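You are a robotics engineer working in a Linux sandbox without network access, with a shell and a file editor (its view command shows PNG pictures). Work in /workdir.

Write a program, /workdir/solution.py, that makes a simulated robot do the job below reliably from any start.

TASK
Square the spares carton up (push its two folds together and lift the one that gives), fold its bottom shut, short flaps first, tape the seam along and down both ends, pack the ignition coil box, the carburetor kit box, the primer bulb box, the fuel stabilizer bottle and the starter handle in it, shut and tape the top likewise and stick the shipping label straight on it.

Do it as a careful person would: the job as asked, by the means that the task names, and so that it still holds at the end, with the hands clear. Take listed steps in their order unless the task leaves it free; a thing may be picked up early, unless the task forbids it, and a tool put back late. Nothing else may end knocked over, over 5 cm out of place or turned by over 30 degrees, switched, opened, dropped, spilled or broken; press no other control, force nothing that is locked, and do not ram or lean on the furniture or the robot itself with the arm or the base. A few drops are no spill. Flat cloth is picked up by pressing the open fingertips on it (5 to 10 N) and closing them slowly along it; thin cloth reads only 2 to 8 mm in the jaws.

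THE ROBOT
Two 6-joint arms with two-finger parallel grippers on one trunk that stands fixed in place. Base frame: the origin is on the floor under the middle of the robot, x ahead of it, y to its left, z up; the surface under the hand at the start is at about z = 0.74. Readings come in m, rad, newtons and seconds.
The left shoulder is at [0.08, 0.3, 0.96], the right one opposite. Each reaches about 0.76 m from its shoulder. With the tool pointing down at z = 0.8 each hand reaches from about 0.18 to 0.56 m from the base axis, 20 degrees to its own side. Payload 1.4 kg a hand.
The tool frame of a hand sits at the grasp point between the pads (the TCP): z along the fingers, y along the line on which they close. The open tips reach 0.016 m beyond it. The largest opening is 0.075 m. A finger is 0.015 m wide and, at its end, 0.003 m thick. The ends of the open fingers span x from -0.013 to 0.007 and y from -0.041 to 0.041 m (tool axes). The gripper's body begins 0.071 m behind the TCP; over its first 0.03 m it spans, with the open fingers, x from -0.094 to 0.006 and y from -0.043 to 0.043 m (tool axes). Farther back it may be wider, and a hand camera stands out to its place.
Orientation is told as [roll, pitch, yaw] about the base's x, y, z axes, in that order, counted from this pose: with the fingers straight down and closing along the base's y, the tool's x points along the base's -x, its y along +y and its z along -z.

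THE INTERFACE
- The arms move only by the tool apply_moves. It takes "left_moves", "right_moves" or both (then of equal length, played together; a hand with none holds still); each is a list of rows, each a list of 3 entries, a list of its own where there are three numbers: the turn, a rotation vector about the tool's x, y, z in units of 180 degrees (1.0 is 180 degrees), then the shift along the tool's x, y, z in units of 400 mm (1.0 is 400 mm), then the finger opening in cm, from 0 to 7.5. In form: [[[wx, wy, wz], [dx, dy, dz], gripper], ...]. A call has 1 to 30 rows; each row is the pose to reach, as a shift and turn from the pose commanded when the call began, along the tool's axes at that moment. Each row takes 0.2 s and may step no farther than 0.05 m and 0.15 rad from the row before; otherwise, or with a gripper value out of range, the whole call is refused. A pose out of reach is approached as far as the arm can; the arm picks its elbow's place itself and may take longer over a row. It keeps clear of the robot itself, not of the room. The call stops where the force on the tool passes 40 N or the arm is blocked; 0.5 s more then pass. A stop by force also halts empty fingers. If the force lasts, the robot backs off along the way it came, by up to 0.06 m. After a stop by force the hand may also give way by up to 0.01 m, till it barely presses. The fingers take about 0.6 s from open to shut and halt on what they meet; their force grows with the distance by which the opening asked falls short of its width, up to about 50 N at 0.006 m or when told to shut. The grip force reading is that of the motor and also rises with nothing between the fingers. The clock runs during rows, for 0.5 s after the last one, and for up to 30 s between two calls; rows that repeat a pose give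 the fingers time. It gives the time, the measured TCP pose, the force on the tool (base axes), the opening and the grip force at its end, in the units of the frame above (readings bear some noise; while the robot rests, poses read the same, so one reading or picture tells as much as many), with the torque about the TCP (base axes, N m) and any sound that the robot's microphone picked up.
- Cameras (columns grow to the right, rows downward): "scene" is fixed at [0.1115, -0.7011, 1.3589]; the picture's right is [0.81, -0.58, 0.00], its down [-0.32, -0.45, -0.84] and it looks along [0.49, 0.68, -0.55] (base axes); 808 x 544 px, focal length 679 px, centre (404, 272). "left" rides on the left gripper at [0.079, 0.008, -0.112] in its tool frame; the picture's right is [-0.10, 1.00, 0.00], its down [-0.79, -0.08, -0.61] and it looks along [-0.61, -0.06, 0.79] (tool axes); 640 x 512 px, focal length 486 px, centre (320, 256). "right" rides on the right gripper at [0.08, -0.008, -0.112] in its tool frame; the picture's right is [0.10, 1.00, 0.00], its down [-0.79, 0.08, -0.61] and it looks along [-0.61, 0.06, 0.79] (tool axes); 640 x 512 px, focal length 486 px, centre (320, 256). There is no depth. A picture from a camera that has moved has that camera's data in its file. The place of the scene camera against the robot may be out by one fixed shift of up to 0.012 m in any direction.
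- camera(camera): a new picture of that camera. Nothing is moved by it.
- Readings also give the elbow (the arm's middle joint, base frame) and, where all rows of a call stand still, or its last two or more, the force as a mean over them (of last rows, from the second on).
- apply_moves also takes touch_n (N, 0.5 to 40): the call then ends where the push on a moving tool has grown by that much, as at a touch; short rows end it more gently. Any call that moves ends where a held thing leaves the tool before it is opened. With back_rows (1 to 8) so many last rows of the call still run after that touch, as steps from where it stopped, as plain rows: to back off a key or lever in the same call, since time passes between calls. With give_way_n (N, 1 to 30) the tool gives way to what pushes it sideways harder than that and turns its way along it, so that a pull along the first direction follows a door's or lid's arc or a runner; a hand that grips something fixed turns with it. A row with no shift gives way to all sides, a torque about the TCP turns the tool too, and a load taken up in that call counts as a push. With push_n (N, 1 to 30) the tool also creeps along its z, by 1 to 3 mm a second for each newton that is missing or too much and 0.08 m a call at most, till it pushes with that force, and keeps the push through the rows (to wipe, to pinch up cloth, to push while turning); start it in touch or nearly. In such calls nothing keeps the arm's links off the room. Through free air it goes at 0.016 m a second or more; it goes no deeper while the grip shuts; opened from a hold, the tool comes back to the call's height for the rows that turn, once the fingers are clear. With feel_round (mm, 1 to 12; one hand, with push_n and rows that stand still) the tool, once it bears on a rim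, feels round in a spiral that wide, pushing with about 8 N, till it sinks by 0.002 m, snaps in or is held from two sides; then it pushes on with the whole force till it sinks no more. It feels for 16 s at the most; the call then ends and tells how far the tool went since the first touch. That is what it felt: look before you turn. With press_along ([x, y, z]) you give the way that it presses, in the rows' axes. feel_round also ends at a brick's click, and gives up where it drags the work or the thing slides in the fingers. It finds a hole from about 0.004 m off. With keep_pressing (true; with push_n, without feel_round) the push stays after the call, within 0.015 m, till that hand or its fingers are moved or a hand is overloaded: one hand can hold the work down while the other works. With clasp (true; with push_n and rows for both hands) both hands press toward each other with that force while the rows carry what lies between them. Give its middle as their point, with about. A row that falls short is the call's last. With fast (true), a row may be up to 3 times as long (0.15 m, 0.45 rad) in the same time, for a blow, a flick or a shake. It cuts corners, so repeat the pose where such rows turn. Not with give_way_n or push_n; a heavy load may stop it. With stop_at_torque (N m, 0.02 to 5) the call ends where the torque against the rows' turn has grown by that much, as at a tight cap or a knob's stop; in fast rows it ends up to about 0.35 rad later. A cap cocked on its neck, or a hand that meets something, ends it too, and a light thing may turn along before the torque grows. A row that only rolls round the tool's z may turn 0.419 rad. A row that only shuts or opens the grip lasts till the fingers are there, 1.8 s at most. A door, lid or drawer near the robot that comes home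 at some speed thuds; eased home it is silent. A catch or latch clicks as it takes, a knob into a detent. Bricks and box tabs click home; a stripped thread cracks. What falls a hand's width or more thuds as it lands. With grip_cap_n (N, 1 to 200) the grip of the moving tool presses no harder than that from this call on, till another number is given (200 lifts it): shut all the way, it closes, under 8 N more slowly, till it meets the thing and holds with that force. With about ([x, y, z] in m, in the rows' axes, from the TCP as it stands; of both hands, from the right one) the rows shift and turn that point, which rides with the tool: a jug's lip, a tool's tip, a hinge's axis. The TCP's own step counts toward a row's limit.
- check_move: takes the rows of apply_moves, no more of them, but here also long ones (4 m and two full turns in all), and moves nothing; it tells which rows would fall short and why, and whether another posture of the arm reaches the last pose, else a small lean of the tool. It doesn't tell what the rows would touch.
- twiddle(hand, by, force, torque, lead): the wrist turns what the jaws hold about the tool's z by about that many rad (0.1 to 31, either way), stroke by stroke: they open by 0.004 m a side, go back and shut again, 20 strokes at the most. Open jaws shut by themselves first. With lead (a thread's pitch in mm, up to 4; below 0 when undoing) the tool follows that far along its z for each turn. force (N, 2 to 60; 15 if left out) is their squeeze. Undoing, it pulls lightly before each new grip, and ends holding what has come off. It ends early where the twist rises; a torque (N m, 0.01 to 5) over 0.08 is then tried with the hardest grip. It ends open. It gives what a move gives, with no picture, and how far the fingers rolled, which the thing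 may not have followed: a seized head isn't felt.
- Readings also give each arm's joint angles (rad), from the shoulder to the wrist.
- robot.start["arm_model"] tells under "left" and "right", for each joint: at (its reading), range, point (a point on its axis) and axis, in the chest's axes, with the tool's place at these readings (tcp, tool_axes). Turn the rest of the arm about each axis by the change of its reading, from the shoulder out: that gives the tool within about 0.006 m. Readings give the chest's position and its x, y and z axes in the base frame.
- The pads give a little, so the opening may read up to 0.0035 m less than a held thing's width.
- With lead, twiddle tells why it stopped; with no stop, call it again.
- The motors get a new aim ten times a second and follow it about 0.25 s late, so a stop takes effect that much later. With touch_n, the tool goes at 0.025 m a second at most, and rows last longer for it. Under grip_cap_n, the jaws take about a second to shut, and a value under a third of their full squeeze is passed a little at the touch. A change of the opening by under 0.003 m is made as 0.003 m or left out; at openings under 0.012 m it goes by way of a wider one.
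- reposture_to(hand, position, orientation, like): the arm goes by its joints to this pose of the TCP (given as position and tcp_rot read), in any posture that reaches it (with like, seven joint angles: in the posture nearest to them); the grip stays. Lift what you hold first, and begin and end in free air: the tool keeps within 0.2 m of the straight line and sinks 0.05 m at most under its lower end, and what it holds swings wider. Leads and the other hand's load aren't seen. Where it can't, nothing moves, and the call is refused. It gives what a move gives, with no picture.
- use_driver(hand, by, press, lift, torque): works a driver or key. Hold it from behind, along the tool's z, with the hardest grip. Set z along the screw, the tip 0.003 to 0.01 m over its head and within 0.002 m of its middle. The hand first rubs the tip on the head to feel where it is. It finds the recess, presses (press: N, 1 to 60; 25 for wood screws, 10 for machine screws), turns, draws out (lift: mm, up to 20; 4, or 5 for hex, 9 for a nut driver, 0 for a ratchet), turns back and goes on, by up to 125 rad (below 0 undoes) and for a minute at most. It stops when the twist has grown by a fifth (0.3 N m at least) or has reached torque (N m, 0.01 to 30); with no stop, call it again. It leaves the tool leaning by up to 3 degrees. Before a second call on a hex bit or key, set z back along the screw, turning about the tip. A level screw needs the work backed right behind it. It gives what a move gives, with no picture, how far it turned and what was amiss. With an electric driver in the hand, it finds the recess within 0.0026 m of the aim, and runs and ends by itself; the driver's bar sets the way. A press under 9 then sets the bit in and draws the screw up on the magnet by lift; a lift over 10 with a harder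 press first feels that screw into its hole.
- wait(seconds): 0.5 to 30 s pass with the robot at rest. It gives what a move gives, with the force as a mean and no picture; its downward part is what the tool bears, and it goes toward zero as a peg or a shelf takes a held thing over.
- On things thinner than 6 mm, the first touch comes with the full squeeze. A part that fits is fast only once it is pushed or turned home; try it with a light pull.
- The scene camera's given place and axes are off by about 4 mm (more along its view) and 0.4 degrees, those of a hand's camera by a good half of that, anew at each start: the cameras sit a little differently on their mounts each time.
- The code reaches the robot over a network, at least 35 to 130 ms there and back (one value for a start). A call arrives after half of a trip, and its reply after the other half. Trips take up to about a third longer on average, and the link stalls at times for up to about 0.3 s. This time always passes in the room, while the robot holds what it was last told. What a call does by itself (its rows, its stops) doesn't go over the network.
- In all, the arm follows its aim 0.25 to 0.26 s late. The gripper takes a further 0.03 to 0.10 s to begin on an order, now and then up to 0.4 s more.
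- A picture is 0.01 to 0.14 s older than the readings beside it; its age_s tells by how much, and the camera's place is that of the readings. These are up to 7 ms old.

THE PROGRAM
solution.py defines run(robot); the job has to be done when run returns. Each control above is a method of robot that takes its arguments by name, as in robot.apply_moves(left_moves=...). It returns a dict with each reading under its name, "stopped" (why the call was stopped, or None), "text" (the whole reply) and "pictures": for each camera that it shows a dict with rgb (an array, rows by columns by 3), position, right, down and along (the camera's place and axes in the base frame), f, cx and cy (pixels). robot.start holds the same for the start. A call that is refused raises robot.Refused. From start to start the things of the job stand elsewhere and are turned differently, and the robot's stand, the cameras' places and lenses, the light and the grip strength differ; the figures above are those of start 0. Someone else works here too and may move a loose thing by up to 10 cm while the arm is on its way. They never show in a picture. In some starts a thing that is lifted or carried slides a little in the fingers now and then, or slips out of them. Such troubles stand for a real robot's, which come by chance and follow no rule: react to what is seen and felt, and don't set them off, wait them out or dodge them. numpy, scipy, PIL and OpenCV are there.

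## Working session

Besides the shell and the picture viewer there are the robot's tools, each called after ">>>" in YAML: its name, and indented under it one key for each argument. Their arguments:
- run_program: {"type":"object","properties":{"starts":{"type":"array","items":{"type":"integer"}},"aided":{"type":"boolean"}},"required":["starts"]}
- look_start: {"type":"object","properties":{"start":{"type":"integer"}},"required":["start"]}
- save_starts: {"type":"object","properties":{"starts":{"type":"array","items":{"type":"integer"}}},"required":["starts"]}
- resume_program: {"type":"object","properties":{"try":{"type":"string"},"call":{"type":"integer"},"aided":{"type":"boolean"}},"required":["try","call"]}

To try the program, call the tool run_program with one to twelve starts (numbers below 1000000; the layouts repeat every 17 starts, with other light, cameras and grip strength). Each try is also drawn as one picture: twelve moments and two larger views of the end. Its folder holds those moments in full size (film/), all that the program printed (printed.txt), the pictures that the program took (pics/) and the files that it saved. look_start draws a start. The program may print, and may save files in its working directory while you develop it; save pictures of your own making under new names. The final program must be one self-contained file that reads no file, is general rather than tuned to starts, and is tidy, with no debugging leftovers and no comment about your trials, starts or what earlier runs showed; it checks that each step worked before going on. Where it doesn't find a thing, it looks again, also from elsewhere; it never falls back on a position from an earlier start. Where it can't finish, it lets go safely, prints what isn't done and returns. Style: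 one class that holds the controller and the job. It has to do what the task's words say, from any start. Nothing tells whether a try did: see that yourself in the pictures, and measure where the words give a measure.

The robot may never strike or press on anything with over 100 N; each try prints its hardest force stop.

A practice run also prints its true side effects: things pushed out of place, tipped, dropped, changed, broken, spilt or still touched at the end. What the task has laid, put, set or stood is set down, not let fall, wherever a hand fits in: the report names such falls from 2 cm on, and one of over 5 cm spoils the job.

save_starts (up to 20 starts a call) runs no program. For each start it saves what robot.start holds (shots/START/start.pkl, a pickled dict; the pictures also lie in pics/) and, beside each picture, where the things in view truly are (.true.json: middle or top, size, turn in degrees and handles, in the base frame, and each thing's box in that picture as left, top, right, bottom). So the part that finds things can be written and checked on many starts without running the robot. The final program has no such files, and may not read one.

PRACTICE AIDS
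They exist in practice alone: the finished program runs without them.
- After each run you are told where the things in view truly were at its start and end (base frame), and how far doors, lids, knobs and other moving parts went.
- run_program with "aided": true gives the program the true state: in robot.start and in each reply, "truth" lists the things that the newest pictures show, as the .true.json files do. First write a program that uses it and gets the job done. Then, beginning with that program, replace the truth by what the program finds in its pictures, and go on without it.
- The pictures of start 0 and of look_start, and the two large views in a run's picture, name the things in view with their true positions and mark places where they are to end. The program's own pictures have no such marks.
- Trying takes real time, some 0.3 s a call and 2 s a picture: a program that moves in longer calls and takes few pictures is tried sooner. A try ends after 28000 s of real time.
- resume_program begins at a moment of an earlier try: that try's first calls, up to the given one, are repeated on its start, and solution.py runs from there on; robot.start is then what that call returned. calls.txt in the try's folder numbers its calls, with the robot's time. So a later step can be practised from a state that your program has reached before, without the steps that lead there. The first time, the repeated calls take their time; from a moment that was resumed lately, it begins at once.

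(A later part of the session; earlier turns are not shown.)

```bash
cd /workdir && cat src/e_look.py
```

```text
    # ------------------------------------------------------------ seeing

    def photo(self, source, held=True):
        """Takes a picture; the arms are left out of it, and so is what they hold unless held is False."""
        shot = self.robot.camera(camera=source)["pictures"][source]
        picture = SimpleNamespace(source=source, focal=shot["f"], centre=vec(shot["cx"], shot["cy"]), told=camera_pose(shot))
        if source in HANDS:
            arm, (eye, axes) = self.arm[source], picture.told
            R = axes @ arm.mount[1].T
            q = inverse(arm, eye - R @ arm.mount[0], R)[0]
            picture.q = q[0] + FLEX * (own_weight(arm, q) + self.load_torques(source, q, self.hand[source].push))[0]
        self.place_cameras([picture])
        cover = []
        for h, hand in self.hand.items():
            carried = np.r_[hand_balls(SIDE[h], 100 * self.reading[h + "_width"]), hand.held[:None if held else 0]]
            centres, radii = arm_balls(self.arm[h], self.posture(h), carried)
            cover += list(centres[0][:, None] + (radii + (0.006 if h == source else 0.015))[:, None, None] * unit(CUBE))
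        hidden = shadow(picture, cover)
        hidden[410:] |= source in HANDS
        picture.image = develop(shot["rgb"], hidden)
        if self.tints:
            balance(picture, self.tints[source])
        self.keep(picture, shot, cover)  #D
        return picture

    def photos(self, **options):
        return [self.photo(source, **options) for source in ("scene", *HANDS)]

    def place_cameras(self, pictures):
        """Gives pictures the places from which they were truly taken."""
        for picture in pictures:
            if picture.source == "scene":
                picture.eye, picture.axes = picture.told[0] + self.scene_error[:3], picture.told[1] @ turn(self.scene_error[3:])
        for h, arm in self.arm.items():
            own = [picture for picture in pictures if picture.source == h]
            if own:
                p, R, _, _ = forward(arm, np.array([picture.q for picture in own]) + arm.error[:6])
                eyes = p + arm.error[6:9] + R @ (arm.mount[0] + arm.error[9:12])
                for picture, eye, axes in zip(own, eyes, R @ arm.mount[1] @ turn(arm.error[12:])):
                    picture.eye, picture.axes = eye, axes

    def view(self, h, target, distance, unlike=(), facing=ZERO):
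        """Takes a hand, with its fingers shut, to look at a spot, and gives its picture in a list (empty if it can't).

        The arm's posture is as little like those of the pictures given as can be, or else near the present one.
        Where the spot is on a face, facing is its normal."""
        arm, hand, boxes = self.arm[h], self.hand[h], self.obstacles()
        backs = np.array([level(bearing) * cos(angle) + UP * sin(angle) for bearing in range(0, 360, 15) for angle in range(30, 79, 12)])
        R = np.array([frame(-back, np.cross(back, UP)) for back in backs])[:, None] @ about(UP, np.arange(0, 360, 20))
        R = R.reshape(-1, 3, 3) @ (arm.mount[1] @ about(X, 11)).T
        eyes = np.repeat(target + distance * backs, 18, 0)
        p = eyes - R @ arm.mount[0]
        q, others = self.solve(h, p, R)[0], [picture.q for picture in unlike if picture.source == h]
        costs = -0.5 * np.min([norm((q - other) * vec(1.5, 1, 1, 1, 1, 0.6)) for other in others], 0) if others else 0
        costs = costs + 0.08 * np.abs(q - hand.q).sum(1) + 2 * np.maximum(0.1 - SIDE[h] * (p - target)[:, 1], 0)
        costs = costs + 2 * blocked(eyes, eyes + 0.6 * (target - eyes), self.obstacles("unknown"), 1) - 2 * np.repeat(backs @ facing, 18)
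        for _ in range(3):
            k, worth = self.best(h, [(p, R, boxes, (), self.balls(OTHER[h]))], costs, 0)
            if k is None:
                break
            if self.route(h, q[k], 0) is not None:
                self.travel(h, p[k], R[k], 0)
                return [self.photo(h)]
            costs = costs + 9 * (norm(q - q[k]) < 0.6)
        print("   no view", h, target)  #D
        return []

    def match(self, name, thing, pictures, reaches=FAR, spread=(*POSE_SPREAD, 1e-5)):
        """The thing as it best fits the pictures near where it is thought to be, and how well it fits, from 0 to 1.

        The spread tells how far off its x, y, turn and height may be. The gun's handle and roll must both fit,
        since either alone looks the same when it is turned."""
        def changed(values):
            new = shifted(thing, values)
            if name != "carton":
                return altered(new, origin=new.origin + values[3] * UP)
            return altered(standing(new, skew=new.skew + values[3]), flaps=new.flaps + values[4:].reshape(2, 4))

        if name == "carton":
            loose = [1e-3 if end in thing.taped else 12 if (2 * end - 1) * thing.axes[2, 2] > 0.5 else 1 for end in (BOTTOM, TOP)]
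            spread = (*POSE_SPREAD, 1 if thing.taped else 8, *np.repeat(loose, 4))
        spread, others = np.array(spread), self.obstacles(name, "unknown")
        values, share, seen = fit(lambda trial: parts_of(name, changed(trial)), 0 * spread, spread, pictures, reaches, others)
        for part in parts_of(name, changed(values)) * (name == "tape gun"):
            _, own, points = fit(lambda _: [part], (), (), pictures, (), others)
            share = min(share, 0.25 + own * min(1, points / 20))
        return altered(changed(values), seen=seen), share * min(1, seen / 30)

    def seek(self, name, thing, pictures, reach):
        """The likeliest poses of a thing within reach of where it was."""
        face = thing.axes @ SHAPES[name][0][1] if name == "leaflet" else np.eye(3)
        bearings = np.arange(-60, 61, 10) if name == "carton" and reach < 0.5 else np.arange(0, 360, 10)
        changes = search(parts_of(name, thing), thing.origin, face, pictures, self.obstacles(name, "unknown")[1:], reach, bearings, self.random)
        return [shifted(thing, change) for change in changes]

    def find(self, name, guesses, pictures, reach=0.2):
        """The best match to one of the guesses, or, where none is good, to what lies within reach of them."""
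        def likeliest():
            """A match that is tried later has to be clearly better."""
            return reduce(lambda old, new: new if new[1] > old[1] + 0.02 else old, found)

        found = [self.match(name, guess, pictures) for guess in guesses if reach < 0.5]
        for guess in guesses:
            if not found or likeliest()[1] < (0.6 if name == "carton" else 0.7):
                found += [self.match(name, pose, pictures, (0.08, 0.05) * (name == "leaflet") + FAR)
                          for pose in self.seek(name, guess, pictures, reach)]
        found += [self.match(name, twin, pictures) for twin in twins(name, likeliest()[0])]
        self.judge(name, found)  #D
        return likeliest()

    def calibrate(self, pictures, reaches):
        """Fits the errors of the arms and cameras to the pictures of the things that are known; tells how well they fit."""
        things = {name: thing for name, thing in self.things.items() if name in LOOKS} | {"carton": self.carton}

        def build(values):
            self.arm["left"].error, self.arm["right"].error, self.scene_error = np.split(values[:36], [15, 30])
            self.place_cameras(pictures)
            return [part for (name, thing), change in zip(things.items(), values[36:].reshape(-1, 3))
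                    for part in parts_of(name, shifted(thing, change))]

        now = np.r_[self.arm["left"].error, self.arm["right"].error, self.scene_error, np.zeros(3 * len(things))]
        spread = np.r_[ARM_SPREAD, ARM_SPREAD, SCENE_SPREAD, np.tile(POSE_SPREAD, len(things))]
        values, share, _ = fit(build, now, spread, pictures, reaches, FURNITURE)
        self.things.update({name: shifted(thing, change) for (name, thing), change in zip(things.items(), values[36:].reshape(-1, 3))})
        self.carton = self.things.pop("carton")
        for h in HANDS:
            self.hand[h].q = self.posture(h)
        print("   calibrated", len(pictures), round(share, 2))  #D
        return share

    def slot_depth(self, carton, pictures):
        """How much darker the flat carton is where the slots between the flaps of its upper layer should be."""
        middle, along, _, half = walls(carton)
        spots = middle[3] - along[3] * half[3] + np.outer(np.r_[0.056:0.115:0.006, -0.056:-0.115:-0.006], carton.axes[:, 2])
        spots = spots[:, None] + np.outer(np.linspace(-0.012, 0.012, 17), along[0])
        values = np.concatenate([sample(picture.image, project(picture, spots)[0]) for picture in pictures])
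        light = values[values[..., 3].min(1) == 255, :, 2]
        return np.sum(np.median(light, 1) - light.min(1))

    def learn_tints(self, pictures):
        """Takes each camera's tint from the table round the flat carton."""
        spots = (self.carton.origin + self.random.uniform(-0.27, 0.27, (3000, 3))) * vec(1, 1, 0) + TABLE * UP
        spots = spots[np.abs(box_distance(spots, panels(self.carton)).min(1) - 0.04) < 0.025]
        self.tints = {source: table_tint([picture for picture in pictures if picture.source == source], spots)
                      for source in ("scene", *HANDS)}
        for picture in pictures:
            balance(picture, self.tints[picture.source])

    def find_flat_carton(self, pictures):
        """Finds the flat carton and, from it, roughly the errors of the arms and cameras; adds to the pictures."""
        self.carton = self.seek("carton", flat_carton(0.3, 0, 0), pictures, 0.7)[0]
        for h in HANDS:
            for _ in range(3):
                pictures += self.view(h, self.carton.origin, 0.48, pictures)
            self.park(h)
        self.calibrate(pictures, (0.05, 0.04) + FAR)
        self.carton = max((shifted(self.carton, (0, 0, a)) for a in (0, 180)), key=lambda c: self.slot_depth(c, pictures))
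        if self.calibrate(pictures, FAR) < 0.65:
            raise RuntimeError("the flat carton wasn't seen well")
        self.learn_tints(pictures)

    def find_table(self, pictures):
        """Fits the table's top, from the leaflet that stands near its back edge."""
        leaflet = self.things["leaflet"]
        guess = altered(leaflet, origin=leaflet.origin - 0.195 * leaflet.axes[:, 1])

        def top(change):
            return [(shifted(guess, change).origin, shifted(guess, change).axes, vec(0.6, 0.345, 0.0005))]

        change, share, seen = fit(lambda trial: [(top(trial), "bare")], ZERO, vec(0.04, 0.04, 8), pictures,
                           (0.12, 0.08, 0.05, 0.03, 0.02), self.obstacles()[1:])
        print("   table", change, round(share, 2), seen)  #D
        self.table = top(change)[0]

    def survey(self):
        """Finds all things, and from them the errors of the arms and cameras. The hands stay high till all is known."""
        self.things, self.carton, self.tints = {"unknown": make_thing(ZERO, np.eye(3))}, None, {}
        for h in HANDS:
            self.park(h)
        pictures = [self.photo("scene")]
        for bearings, reaches in (((25, -10, -45), (0.3, 0.55)), ((60, 100, 135), (0.3, 0.5)), ((80, 45, 5, -30), (0.42, 0.65))):
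            for h in HANDS:
                for bearing, reach in product(bearings, reaches):
                    pictures += self.view(h, COLUMN * vec(1, SIDE[h], 1) + reach * level(SIDE[h] * bearing) + TABLE * UP, 0.52)
                self.park(h)
            if self.carton is None:
                self.find_flat_carton(pictures)
            for least in (0.5, 0.38):
                for name in [name for name in ON_TABLE if name not in self.things]:
                    thing, share = self.find(name, [make_thing(vec(0.3, 0, TABLE), np.eye(3))], pictures, 0.7)
                    if share > least:
                        self.things[name] = thing
                self.calibrate(pictures, FAR)
            missing = [name for name in ON_TABLE if name not in self.things]
            if not missing:
                break
        else:
            raise RuntimeError("not found: " + ", ".join(missing))
        del self.things["unknown"]
        self.find_table(pictures)
        for h, names in (("left", list(SPARES)[:3]), ("right", ("tape gun", "label feeder"))):
            for distance in (0.26, 0.33, 0.26, 0.33):
                pictures += self.view(h, self.carton.origin, distance, pictures)
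            for name in names:
                pictures += self.view(h, self.things[name].origin, 0.26, pictures)
            self.park(h)
        self.calibrate(pictures, NEAR)
        if self.match("carton", self.carton, pictures, ())[1] < 0.7:
            raise RuntimeError("the carton has moved while it was being looked at")

    def see_carton(self):
        """Looks where the carton is and in which of the states that it may be in, and at what lies round it; gives the pictures."""
        pictures = []
        for tips in ((), (), (90, 180, 270)):
            for h in HANDS:
                if not self.hand[h].load:
                    pictures += self.view(h, self.carton.origin, 0.44, pictures)
            pictures.append(self.photo("scene"))
            tipped = [standing(self.carton, axes=self.carton.axes @ about(X, tip)) for tip in tips if self.carton.skew > 75]
            carton, share = self.find("carton", [self.carton, *self.maybe, *tipped], pictures)
            if share > 0.55:
                self.carton, self.maybe = carton, []
                break
        else:
            raise RuntimeError("the carton isn't seen as it should be")
        for name, thing in self.things.items():
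            there, share = self.match(name, thing, pictures, ())
            if there.seen > 25 and share < 0.25 and not self.packed(name):
                there, share = self.find(name, [thing], pictures)
                self.things[name] = there if share > 0.7 else thing
        return pictures

    def check_carton(self):
        """Makes sure, just before it is touched, that the carton is still where it was."""
        pictures = self.photos()
        if self.match("carton", self.carton, pictures, NEAR)[1] < 0.4:
            carton, share = self.find("carton", [self.carton], pictures)
            if share > 0.5 and np.ptp([walls(carton)[0], walls(self.carton)[0]], axis=0).max() > 0.012:
                self.carton = carton
                raise RuntimeError("the carton has been moved")

    def see(self, name, h):
        """Looks where a thing is on the table and on which of its sides it lies, from as many places as it takes."""
        old, pictures = self.things[name], []
        ways = [old.axes] + [about(axis, angle) for axis, angle in ((X, 0), (X, -90), (Y, -90))] * (name in SPARES)
        guesses = [lying(name, old.origin, axes) for axes in ways]
        for distance, count, reach, least in ((0.3, 1, 0.2, 0.7), (0.42, 4, 0.2, 0.85), (0.3, 4, 0.2, 0.45), (0.5, 4, 0.7, 0.5)):
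            target = old.origin if distance > 0.3 or not pictures or share < 0.35 else thing.origin
            pictures += self.view(h, vec(*target[:2], TABLE), distance, pictures) + [self.photo("scene")]
            thing, share = self.find(name, guesses[:count], pictures, reach)
            if share > least and self.on_table(thing.origin) > -0.02:
                self.things[name] = thing
                return thing
        raise RuntimeError(f"the {name} isn't to be seen")

    def approach(self, h, name, grasp, grip):
        """Takes a hand to a pose that is given in a thing's axes, and makes sure from there where the thing lies."""
        old = self.things[name]
        self.travel(h, *gripping(old, grasp), grip)
        pictures = [self.photo(h)]
        (thing, share), *others = [self.match(name, pose, pictures, spread=(0.008, 0.008, 8, 0.006)) for pose in [old] + twins(name, old)]
        print("   approach", name[:7], self.off(name, old), "->", self.off(name, thing), "dz %.0f" % (1e3 * (thing.origin[2] - TABLE)), round(share, 2), thing.seen, [round(o[1], 2) for o in others])  #D
        if share > max([0.6] + [other - 0.15 for _, other in others]) and apart(thing, old) < 0.015:
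            self.things[name] = thing
        elif apart(self.see(name, h), old) < 0.015:
            self.travel(h, *gripping(self.things[name], grasp), grip)
        else:
            raise RuntimeError(f"the {name} wasn't where it had been")

    def see_held(self, h):
        """Looks how far a spare sits off its planned place between the fingers."""
        name, (place, axes) = self.hand[h].load, self.hand[h].grasp

        def grasp(change):
            return place + axes @ vec(change[0], 0, change[1]), axes @ about(Y, change[2])

        if name in SPARES:
            change, share, _ = fit(lambda trial: parts_of(name, self.held_thing(h, grasp(trial))), ZERO, vec(0.008, 0.005, 6),
                                   [self.photo(h, held=False)], NEAR, FURNITURE)
            print("   held", name[:7], f"#{self.n}", change, round(share, 2))  #D
            if share > 0.8:
                self.hold(h, name, grasp(0.7 * change[0] * X))
```

```bash
cd /workdir && cat src/g_job.py src/i_pack.py
```

```text
    # ------------------------------------------------------------ the carton

    def plan_carry(self, start, goal):
        """How both hands clasp the carton by two walls and take it to the goal: their ways and the plan's worth.

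        A carton that is tipped is clasped a little above its weight's middle, so that it hangs as it is to stand."""
        spin = rotvec_of(goal.axes @ start.axes.T)
        count = 2 + int(np.degrees(norm(spin)) / 8)
        cartons = [standing(start, origin=start.origin + (goal.origin - start.origin) * f, axes=turn(spin * f) @ start.axes)
                   for f in np.linspace(0, 1, count)]
        cartons = [start] + [altered(c, origin=c.origin + 0.014 * UP) for c in cartons] + [goal]
        around, lean, flip, roll = np.array(list(product(range(0, 360, 6), (52, 58, 64, 70), (0, 180), (0, 18, -18)))).T
        turns, boxes = about(X, around) @ about(Y, -lean) @ about(Y, -90) @ about(UP, 90 + flip + roll), self.obstacles("carton")
        costs = abs(lean - 62) / 60 + abs(roll) / 50
        pivot = (0.012 * goal.axes[2] + 0.011 * UP * len(start.taped)) * (start.axes[2] @ goal.axes[2] < 0.5)

        def poses(normal, carton, gap, rows=slice(None)):
            R = carton.axes @ frame(UP, normal) @ turns[rows]
            spot = pivot + normal * (np.abs(normal) @ vec(LENGTH, WIDTH, 0) / 2 + CARD + gap)
            return touching(carton.origin + carton.axes @ spot, carton.axes @ normal, R), R

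        def stages_of(option, h):
            some = [(start, 0.025), (goal, 0.025)] + [(c, 0) for c in [start, goal] + cartons[1:-1:3] + cartons[-2:-1]]
            return [(*poses(option[h], c, gap), boxes, panels(c)) for c, gap in some], costs + 0.3 * abs(option[h][1])

        normals = [n for n in (X, -X, Y, -Y) if max(abs(c.axes[2] @ n) for c in (start, goal)) < 0.3
                   and (start.axes + goal.axes)[1] @ n > 0.3]
        found, worth = self.share([{h: SIDE[h] * normal for h in HANDS} for normal in normals], stages_of)
        if found is None:
            return SimpleNamespace(worth=worth, goal=goal)
        normal, picks = found[0]["left"], found[1]
        steps = [(start, 0.025, 0), (start, 0, 0)] + [(c, 0, 7 if normal[0] else 5.5) for c in cartons] + [(goal, 0, 0), (goal, 0.025, 0)]
        ways = {h: [(*poses(normal * SIDE[h], c, gap, k), 0, -squeeze * SIDE[h] * c.axes @ normal) for c, gap, squeeze in steps]
                for h, k in picks.items()}
        return SimpleNamespace(worth=worth, goal=goal, ways=ways)

    def carry(self, plan):
        print("   carry", plan.goal.origin[:2], round(heading(plan.goal.axes[:, 0])), plan.goal.axes[:, 2].round(), round(plan.worth, 2))  #D
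        self.reach(plan.ways)
        self.maybe = [plan.goal]
        for rows, speed, hold in ((slice(1, 3), 0.05, 1), (slice(3, -3), 0.1, 0), (slice(-3, None), 0.05, 0)):
            self.move({h: way[rows] for h, way in plan.ways.items()}, speed=speed, hold=hold)
        self.carton, self.maybe = plan.goal, [self.carton]
        self.see_carton()

    @staticmethod
    def good_enough(plans, worth=0.35):
        """The first plan that is at ease, else the best."""
        seen = []
        for plan in plans:
            seen.append(plan)
            if plan.worth > worth:
                break
        return max(seen, key=lambda plan: plan.worth)

    def stand(self, end, place):
        """Stands the carton at a work place with this end up: tips it as often as it takes, and turns it.

        Where it hasn't followed a turn, the next turn is wider."""
        def at(origin, bearing, tip=0):
            return standing(carton, origin=origin, axes=about(UP, wrap(bearing - now, 180)) @ carton.axes @ about(X, tip))

        lag = 0
        for _ in range(8):
            carton, bearing = self.carton, heading(place.axes[:, 0])
            rise, now = (2 * end - 1) * carton.axes[2, 2], heading(carton.axes[:, 0])
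            if rise > 0.9 and abs(wrap(bearing - now, 180)) < 8 and norm((carton.origin - place.origin)[:2]) < 0.02:
                return
            tips = [tip for tip in (90, -90) if (2 * end - 1) * (carton.axes @ about(X, tip))[2, 2] > rise + 0.5]
            if tips:
                spots = [self.across.origin + vec(x, y, 0) for y, x in product((0, 0.035, -0.035), (0, -0.025, 0.025))]
                tips.sort(key=lambda tip: (at(spots[0], 90, tip).axes @ at(spots[0], 90).axes.T)[2, 0])
                tipped = self.good_enough(altered(self.plan_carry(at(spot, 90), at(spot, 90, tip)), spot=spot)
                                          for spot, tip in product(spots, tips))
                there = abs(wrap(now - 90, 180)) < 5 and norm((carton.origin - tipped.spot)[:2]) < 0.012
                goals = [tipped.goal] + [at(tipped.spot, 90)] * (not there)
            else:
                goals = [at(place.origin, bearing + lag)] + [at(place.origin, now + wrap(bearing - now, 180) / 2)] * bool(
                    abs(wrap(bearing - now, 180)) > 20)
            plan = self.good_enough(self.plan_carry(carton, goal) for goal in goals)
            if plan.worth == -np.inf:
                raise RuntimeError("the carton can't be clasped")
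            self.carry(plan)
            lag = np.clip(wrap(heading(plan.goal.axes[:, 0]) - heading(self.carton.axes[:, 0]), 180), -15, 15) * (abs(
                wrap(heading(self.carton.axes[:, 0]) - now, 180)) < 8)
        raise RuntimeError("the carton didn't come to stand as it should")

    # ------------------------------------------------------------ the flaps

    def plan_flap(self, h, carton, end, wall, stages, radius, side, aside, fence):
        """How a hand bears on a flap, from outside (side 1) or from inside (-1).

        A stage gives the flap's angle (None: at rest), the tips' gap from it and their distance from the hinge."""
        turns, follow = np.concatenate([self.turns] * 2), np.repeat([0.0, 0.3], len(self.turns))
        rest, boxes = carton.flaps[end, wall], self.obstacles("carton") + fence
        head_on = np.abs(turns[:, :, 2] @ walls(carton)[2][wall])

        def poses(rows, angle, gap=0.0, out=radius):
            angle = rest if angle is None else angle
            inner = max(angle, 0) if side > 0 else angle
            hinge, edge, face = flap_frame(carton, end, wall, inner)
            R = turn(np.outer(follow[rows], np.radians(inner) * np.cross(face, edge))) @ turns[rows]
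            point = hinge + FLAP * flap_frame(carton, end, wall, angle)[1] - (FLAP - out) * edge
            return touching(point + side * (CARD / 2 + gap) * face + aside * walls(carton)[1][wall % 2], side * face, R), R, side * face

        def at(angle, gap=0.0, out=radius, force=0.0):
            p, R, face = poses(slice(k, k + 1), angle, gap, out)
            return p[0], R[0], 0, -face * force

        k, worth = self.best(h, [(*poses(slice(None), *stage)[:2], boxes,
                                  panels(bent(carton, end, [wall], rest if stage[0] is None else stage[0]))) for stage in stages],
                             0.2 * (1 + side * turns[:, :, 2] @ flap_frame(carton, end, wall, side * 60)[2])
                             + 8 * np.maximum(head_on - 0.45, 0) * (rest < 25))
        return SimpleNamespace(hand=h, end=end, wall=wall, side=side, radius=radius, at=at, worth=worth, fresh=abs(rest) < 15, angle=rest,
                               force=CREASE[wall % 2] / radius)

    def plan_flaps(self, end, flaps, stages, radii, side=1, asides=(0,)):
        """Each hand's work on the flap of its side. The arms keep to their sides of the carton's middle."""
        middle, along, inward, _ = walls(self.carton)
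        near, far = sorted(flaps, key=lambda i: -middle[i][1])
        fence = [(self.carton.origin, frame(UP, inward[near]), vec(0.001, 0.4 if flaps == SHORT else 0.15, 0.6))]
        works = [max((self.plan_flap(h, self.carton, end, wall, stages, radius, side, aside, fence) for aside in asides),
                     key=lambda work: work.worth) for h, wall, radius in zip(HANDS, (near, far), radii)]
        print("   plans", [round(float(work.worth), 2) for work in works])  #D
        if min(work.worth for work in works) == -np.inf:
            raise RuntimeError("the flaps are out of reach")
        return works

    def sweep(self, works, goal):
        """Pushes flaps on step by step, each time with the force that the last step took; tells whether they got there."""
        for step in range(16):
            ways, gains = {}, []
            for work in works:
                angles = work.angle + work.side * np.arange(-20, 50, 1.5)
                misses = np.array([p + R @ TIP for p, R, *_ in map(work.at, angles)]) - self.point(work.hand)
                now, miss = angles[np.argmin(norm(misses))], misses[np.argmin(norm(misses))]
                felt = self.felt(work.hand) @ work.at(now, force=1)[3]
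                slid = miss @ unit(work.at(now, out=FLAP)[0] - work.at(now)[0])
                print("   sweep", work.hand, round(now), "off %.3f" % norm(miss), "f %.1f" % felt, self.felt(work.hand).round(1), "slid %.3f" % slid)  #D
                left, young = work.side * (goal - now), work.fresh and work.side * now < 40
                if work.fresh and (step == 3 and felt < 0.35 * work.force or norm(miss) > 0.016):
                    return False
                if left > 3:
                    force = np.clip(felt + 0.2 * work.force * young, 0.5 * work.force, 1.5 * work.force)
                    lead, out = min(14 if young else 22, left + 3), work.radius + np.clip(slid, -0.008, 0.008) * work.fresh
                    ways[work.hand] = [work.at(now + work.side * lead * f / 3, 0, out, force) for f in (1, 2, 3)]
                    gains.append(work.side * (now - work.angle))
                work.angle = now
            if not ways or step > 1 and max(gains) < 2.5:
                break
            self.move(ways, speed=0.07, strict=False)
        return all(work.side * (goal - work.angle) < 12 for work in works)

    def let_spring(self, works, seconds):
        """Holds the flaps till their creases have set, lets them spring back and looks which of them have been bent."""
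        self.trace("bent")  #D
        self.wait(seconds)
        self.move({work.hand: [work.at(work.angle * f) for f in np.linspace(0.95, 0.5, 5)] + [work.at(0.45 * work.angle, 0.015)]
                   for work in works}, speed=0.06)
        states = [self.carton]
        for work in works:
            states = [bent(state, work.end, [work.wall], 0.58 * work.angle) for state in states] + states
        self.carton, *self.maybe = states
        self.see_carton()

    def splay(self, end, flaps, angle):
        """Bends two opposite flaps out."""
        stages = [(None, 0.012), (None, 0.012, FLAP + 0.02), (-18,), (angle / 2,), (angle,)]
        works = self.plan_flaps(end, flaps, stages, (0.056, 0.056), -1, (0, 0.02, -0.02))
        self.reach({work.hand: [work.at(*stages[1])] for work in works})
        self.move({work.hand: [work.at(*stages[0]), work.at(None)] for work in works}, speed=0.06)
        self.settle(*HANDS, within=0.003)
        self.sweep(works, angle)
        self.let_spring(works, 4)

    def fold(self, end, flaps):
        """Bends two opposite flaps in at once, so that each hand takes up the other's push; tells whether both came.

        Where one has been bent already, its hand pins the carton down by it while the other is bent."""
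        radii = (0.058, 0.055) if flaps == LONG else (0.055, 0.055)
        works = self.plan_flaps(end, flaps, [(90,), (45,), (0,), (None, 0.004), (None, 0.02)], radii)
        self.reach({work.hand: [work.at(None, 0.02)] for work in works})
        self.move({work.hand: [work.at(None)] for work in works}, speed=0.05)
        self.settle(*HANDS, within=0.003)
        behind, ahead = sorted(works, key=lambda work: work.angle)
        if ahead.angle > max(behind.angle, 0) + 25:
            self.sweep([ahead], 90)
            self.nudge(ahead.hand, push=5 * walls(self.carton)[2][ahead.wall] - 15 * UP)
            done = self.sweep([behind], 90)
        else:
            done = self.sweep(works, 90)
        self.let_spring(works, 4 if flaps == LONG and done else 0.5)
        return done and self.carton.flaps[end, flaps].min() > 25

    def crease(self, end):
        """Bends both short flaps on into the carton, so far that they spring back only till they lie level."""
        angle = 152 if end == BOTTOM else 145
        works = self.plan_flaps(end, SHORT, [(angle,), (90,), (None,), (None, 0.02)], (0.05, 0.05), asides=(0, 0.02, -0.02))
        self.reach({work.hand: [work.at(None, 0.02)] for work in works})
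        self.move({work.hand: [work.at(None)] for work in works}, speed=0.06)
        done = self.sweep(works, 90) and self.sweep(works, angle)
        self.let_spring(works, 10)
        return done

    def shut_short(self, end):
        """Folds the short flaps in; where they stay up, the long ones are bent out of their way."""
        self.stand(end, self.across)
        if self.carton.flaps[end, SHORT].min() < 30 and not self.fold(end, SHORT):
            if self.carton.flaps[end, SHORT].max() < 25:
                self.stand(end, self.slanted)
                self.splay(end, LONG, -35)
            raise RuntimeError("the short flaps didn't go down")
        if not self.crease(end):
            raise RuntimeError("the short flaps didn't go down far enough")

    def shut_long(self, end):
        self.stand(end, self.slanted)
        if not self.fold(end, LONG):
            if self.failures and self.carton.flaps[end, LONG].max() < 15:
                self.shut_short(end)
            raise RuntimeError("the long flaps didn't go down")

    # ------------------------------------------------------------ packing

    def plan_stowing(self, name):
        axes, slot = about(UP, heading(seam(self.carton, 90)[1])), SPARES[name].slot
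        goal = make_thing(self.carton.origin - (HEIGHT / 2 - 1.5 * CARD) * UP + axes @ slot, axes)
        return self.plan_move(name, goal, HEIGHT + 0.03 - slot[2], np.sign(slot[1]) * vec(0, 5, 10, 14, 17))

    def packed(self, name):
        return box_distance(self.things[name].origin, [(self.carton.origin, self.carton.axes, vec(LENGTH, WIDTH, 1) / 2)])[0] < 0

    def pack(self, name):
        for tries in range(5):
            if self.packed(name):
                return
            self.stand(TOP, self.across)
            plan = self.things[name].axes[2, 2] > 0.5 and self.plan_stowing(name)
            if plan and (plan.worth > 0.3 or tries):
                self.transfer(name, plan)
                self.trace("packed", plan.hand)  #D
                self.see_carton()
            else:
                self.bring(name, self.work_zone())
        raise RuntimeError(f"the {name} can't be put into the carton")

    # ------------------------------------------------------------ the label

    @staticmethod
    def label_spot(carton, pinch):
        """Where the label is to lie: lengthwise on one of the flaps, with its y away from the end that is pinched."""
        top, along = seam(carton, 70)
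        return make_thing(top + pinch.flap * LABEL_ASIDE * np.cross(along, UP), about(UP, heading(along) - 90))

    def label_pose(self, carton, pinch, angle, rise=0.0, back=0.0):
        """The tool pose in which the label's free end lies on its spot and the label rises from there at this angle."""
        span = 0.99 * (LABEL[1] - pinch.depth)
        place = vec(pinch.aside, LABEL[1] / 2 - span * cos(angle), span * sin(angle) + rise) - back * level(heading(pinch.axes[:, 2]))
        return gripping(self.label_spot(carton, pinch), (place - pinch.axes @ TIP, pinch.axes))

    def plan_label(self, name, bearing):
        """How the right hand pinches the label, by its end or else by a corner, so that it can also lay it on the carton
        when that has this bearing. The fingers meet the label tilted; it then lies in their plane, which slopes as it is laid."""
        thing, feeder, carton = self.things[name], self.things["label feeder"], standing(self.carton, origin=self.across.origin)
        carton = shifted(carton, (0, 0, wrap(bearing - heading(carton.axes[:, 0]), 180)))
        depth, least = (0.022, 14) if name == "label" else (0.014, 28)
        skew, tilt, flip, slope = np.array(list(product((0, 45, -45, 60, -60, 75, -75), range(least, 50, 7), (0, 180), (12, 20, 28, 35)))).T
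        G, flat = (about(UP, skew) @ about(X, -90 - angle) @ about(UP, flip) for angle in (tilt, 0))
        pinches = [SimpleNamespace(aside=0.026 * np.sign(a), depth=depth, flap=1 if a > 0 else -1, slope=b, axes=about(X, -b) @ R)
                   for a, b, R in zip(skew, slope, flat)]
        g, back = LABEL_END + np.outer([pinch.aside for pinch in pinches], X) + depth * Y - G @ TIP, -flat[:, :, 2]
        boxes = self.obstacles("carton", "label feeder", "label", *SPARES) + moved(SHAPES["label feeder"][:1], feeder.origin, feeder.axes)
        stages = [(thing.origin + (g + shift) @ thing.axes.T, thing.axes @ G, boxes + panels(carton)) for shift in (ZERO, 0.04 * back, PEEL)]
        stages += [(*map(np.array, zip(*[self.label_pose(shifted(carton, (0, 0, twist)), pinch, *stage) for pinch in pinches])),
                    boxes, panels(carton)) for stage, twist in product(((45, 0.03), (5,), (5, 0.03, 0.04)), (-4, 4))]
        k, worth = self.best("right", stages, (tilt - least + abs(slope - 28)) / 25 + abs(skew) / 40 + (80 - bearing) / 100, 0)
        print("   label plan", bearing, k is not None and (skew[k], tilt[k], flip[k], slope[k]), round(worth, 2))  #D
        return SimpleNamespace(worth=worth, place=carton, way=k is not None and (g[k], G[k], back[k], pinches[k]))

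    def see_label(self):
        """Looks whether the label juts from the feeder or has dropped against its front, and tells which of the two to go by."""
        feeder, pictures = self.things["label feeder"], [self.photo("scene")]
        edge = vec(*feeder.origin[:2], TABLE) + feeder.axes @ FEEDER_EDGE
        for facing in (-feeder.axes[:, 1], UP):
            pictures += self.view("right", edge, 0.3, facing=facing)
        guesses = [feeder]
        for lean in range(45, 86, 5):
            axes = feeder.axes @ about(X, lean) @ about(UP, 180)
            foot = edge + axes[:, 1] * FEEDER_EDGE[2] / sin(lean)
            guesses.append(make_thing(foot - axes @ (LABEL_END + LABEL[1] * Y), axes))
        self.things.pop("label", None)
        label, share = max((self.match("label", guess, pictures, spread=(0.015, 0.015, 8, 0.008)) for guess in guesses),
                           key=lambda found: found[1])
        print("   label lies", label.origin + label.axes @ LABEL_BOX[0], label.axes[:, 2], round(share, 2), label.seen)  #D
        if share < 0.5:
            raise RuntimeError("the label is neither on the feeder nor against it")
        if label.axes[2, 2] > 0.9:
            return "label feeder"
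        self.things["label"] = label
        return "label"

    def take_label(self, name, place, axes, back, pinch):
        """Pinches the label, coming along its plane, and draws it off the feeder."""
        self.nudge("right", grip=0, hold=6, grip_cap_n=200)
        self.empty_grip = self.reading["right_grasp_force"]
        self.approach("right", name, (place + (pinch.depth + 0.021) * back, axes), 3.0)
        thing = self.things[name]
        self.move({"right": [gripping(thing, (place + (pinch.depth + 0.011) * back, axes))]}, speed=0.04)
        self.settle("right")
        self.move({"right": [gripping(thing, (place, axes))]}, speed=0.04)
        self.trace("at label", "right")  #D
        self.nudge("right", grip=0, hold=5, strict=False, grip_cap_n=200)
        print("   label grip", self.reading["right_width"], self.reading["right_grasp_force"], self.empty_grip)  #D
        self.trace("pinched", "right")  #D
        self.hold("right", "label")
        self.pinch = pinch
        self.things.pop("label", None)
        self.nudge("right", thing.axes @ PEEL, speed=0.05, strict=False)
        self.trace("peeled", "right")  #D
        hanging = np.array(list(product((-0.025 - pinch.aside, 0.025 - pinch.aside), (0.04, 0.07, 0.1), [0]))) @ about(X, pinch.slope + DROOP)
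        self.hand["right"].held = np.c_[hanging @ pinch.axes + TIP, np.full(6, 0.015)]

    def lay_label(self):
        """Lands the label's free end, lowers it taut, and lets go while the left hand holds it down."""
        def pose(*stage):
            return self.label_pose(self.carton, self.pinch, *stage)

        spot, boxes, steep = self.label_spot(self.carton, self.pinch), self.obstacles("carton"), self.pinch.slope + DROOP
        (across, along, _), spots = spot.axes.T, touching(spot.origin, UP, self.turns)
        low = arm_balls(self.arm["right"], self.solve("right", *pose(5))[0], hand_balls(-1, 0))
        k, _ = self.best("left", [(spots + x * along + z * UP, self.turns, boxes, panels(self.carton), other)
                                  for x, z, other in ((0.035, 0, low), (0.035, 0.03, low), (-0.05, 0, None))],
                         1 + self.turns[:, :, 2] @ unit(UP + 0.5 * along))
        if k is None:
            raise RuntimeError("the left hand can't press the label on")
        self.travel("right", *pose(steep, 0.03))
        self.check_carton()
        self.settle("right")
        self.trace("over spot", "right", "left")  #D
        self.move({"right": [pose(angle) for angle in np.linspace(steep, 5, 6)]}, speed=0.04)
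        self.hold("right")
        self.travel("left", spots[k] + 0.035 * along + 0.03 * UP, self.turns[k], 0)
        self.move({"left": [(spots[k] + 0.035 * along,), (None, None, None, -6 * UP)]}, speed=0.05)
        self.nudge("right", grip=1.0, hold=2)
        self.move({"right": [pose(5, 0, 0.04), pose(5, 0.04, 0.04)]}, speed=0.04)
        self.park("right")
        way = [(None, None, None, ZERO), (self.aim("left")[0] + 0.008 * UP,)]
        for i, x in enumerate(np.linspace(0.047, -0.047, 6)):
            for y in (0.025, 0, -0.025)[::1 - 2 * (i % 2)]:
                p = spots[k] + x * along + y * across
                way += [(p + gap * UP, None, None, -push * UP) for gap, push in (
                    (0.008, 0), (0, 2.4), (0, 4.8), (0, 4.8), (0, 2.4), (0.008, 0))]
        self.move({"left": way}, speed=0.14)
        self.nudge("left", 0.04 * UP)
        self.trace("labelled", "left")  #D

    def label(self):
        if not self.hand["right"].load:
            name = self.see_label() if self.failures else "label feeder"
            plan = self.good_enough((self.plan_label(name, bearing) for bearing in range(80, 19, -10)), 0.7)
            if not plan.way:
                raise RuntimeError("the label is out of reach")
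            self.stand(TOP, plan.place)
            self.park("left")
            self.take_label(name, *plan.way)
        self.lay_label()

    def check_label(self):
        """Looks whether the label lies straight on the top."""
        self.see_carton()
        guess = self.label_spot(self.carton, self.pinch)
        pictures = [picture for h in HANDS for picture in self.view(h, guess.origin, 0.3, facing=UP)]
        change, share, seen = fit(lambda trial: [(moved([(ZERO, *LABEL_BOX[1:])], **vars(shifted(guess, trial))), "white")],
                                  ZERO, POSE_SPREAD, pictures, FAR, FURNITURE)
        print("   label seen", change, round(share, 2), seen, self.T.get("shipping label", {}).get("yaw"))  #D
        if share < 0.5 or abs(change[2]) > 8:
            raise RuntimeError("the label doesn't lie straight on the carton")
```

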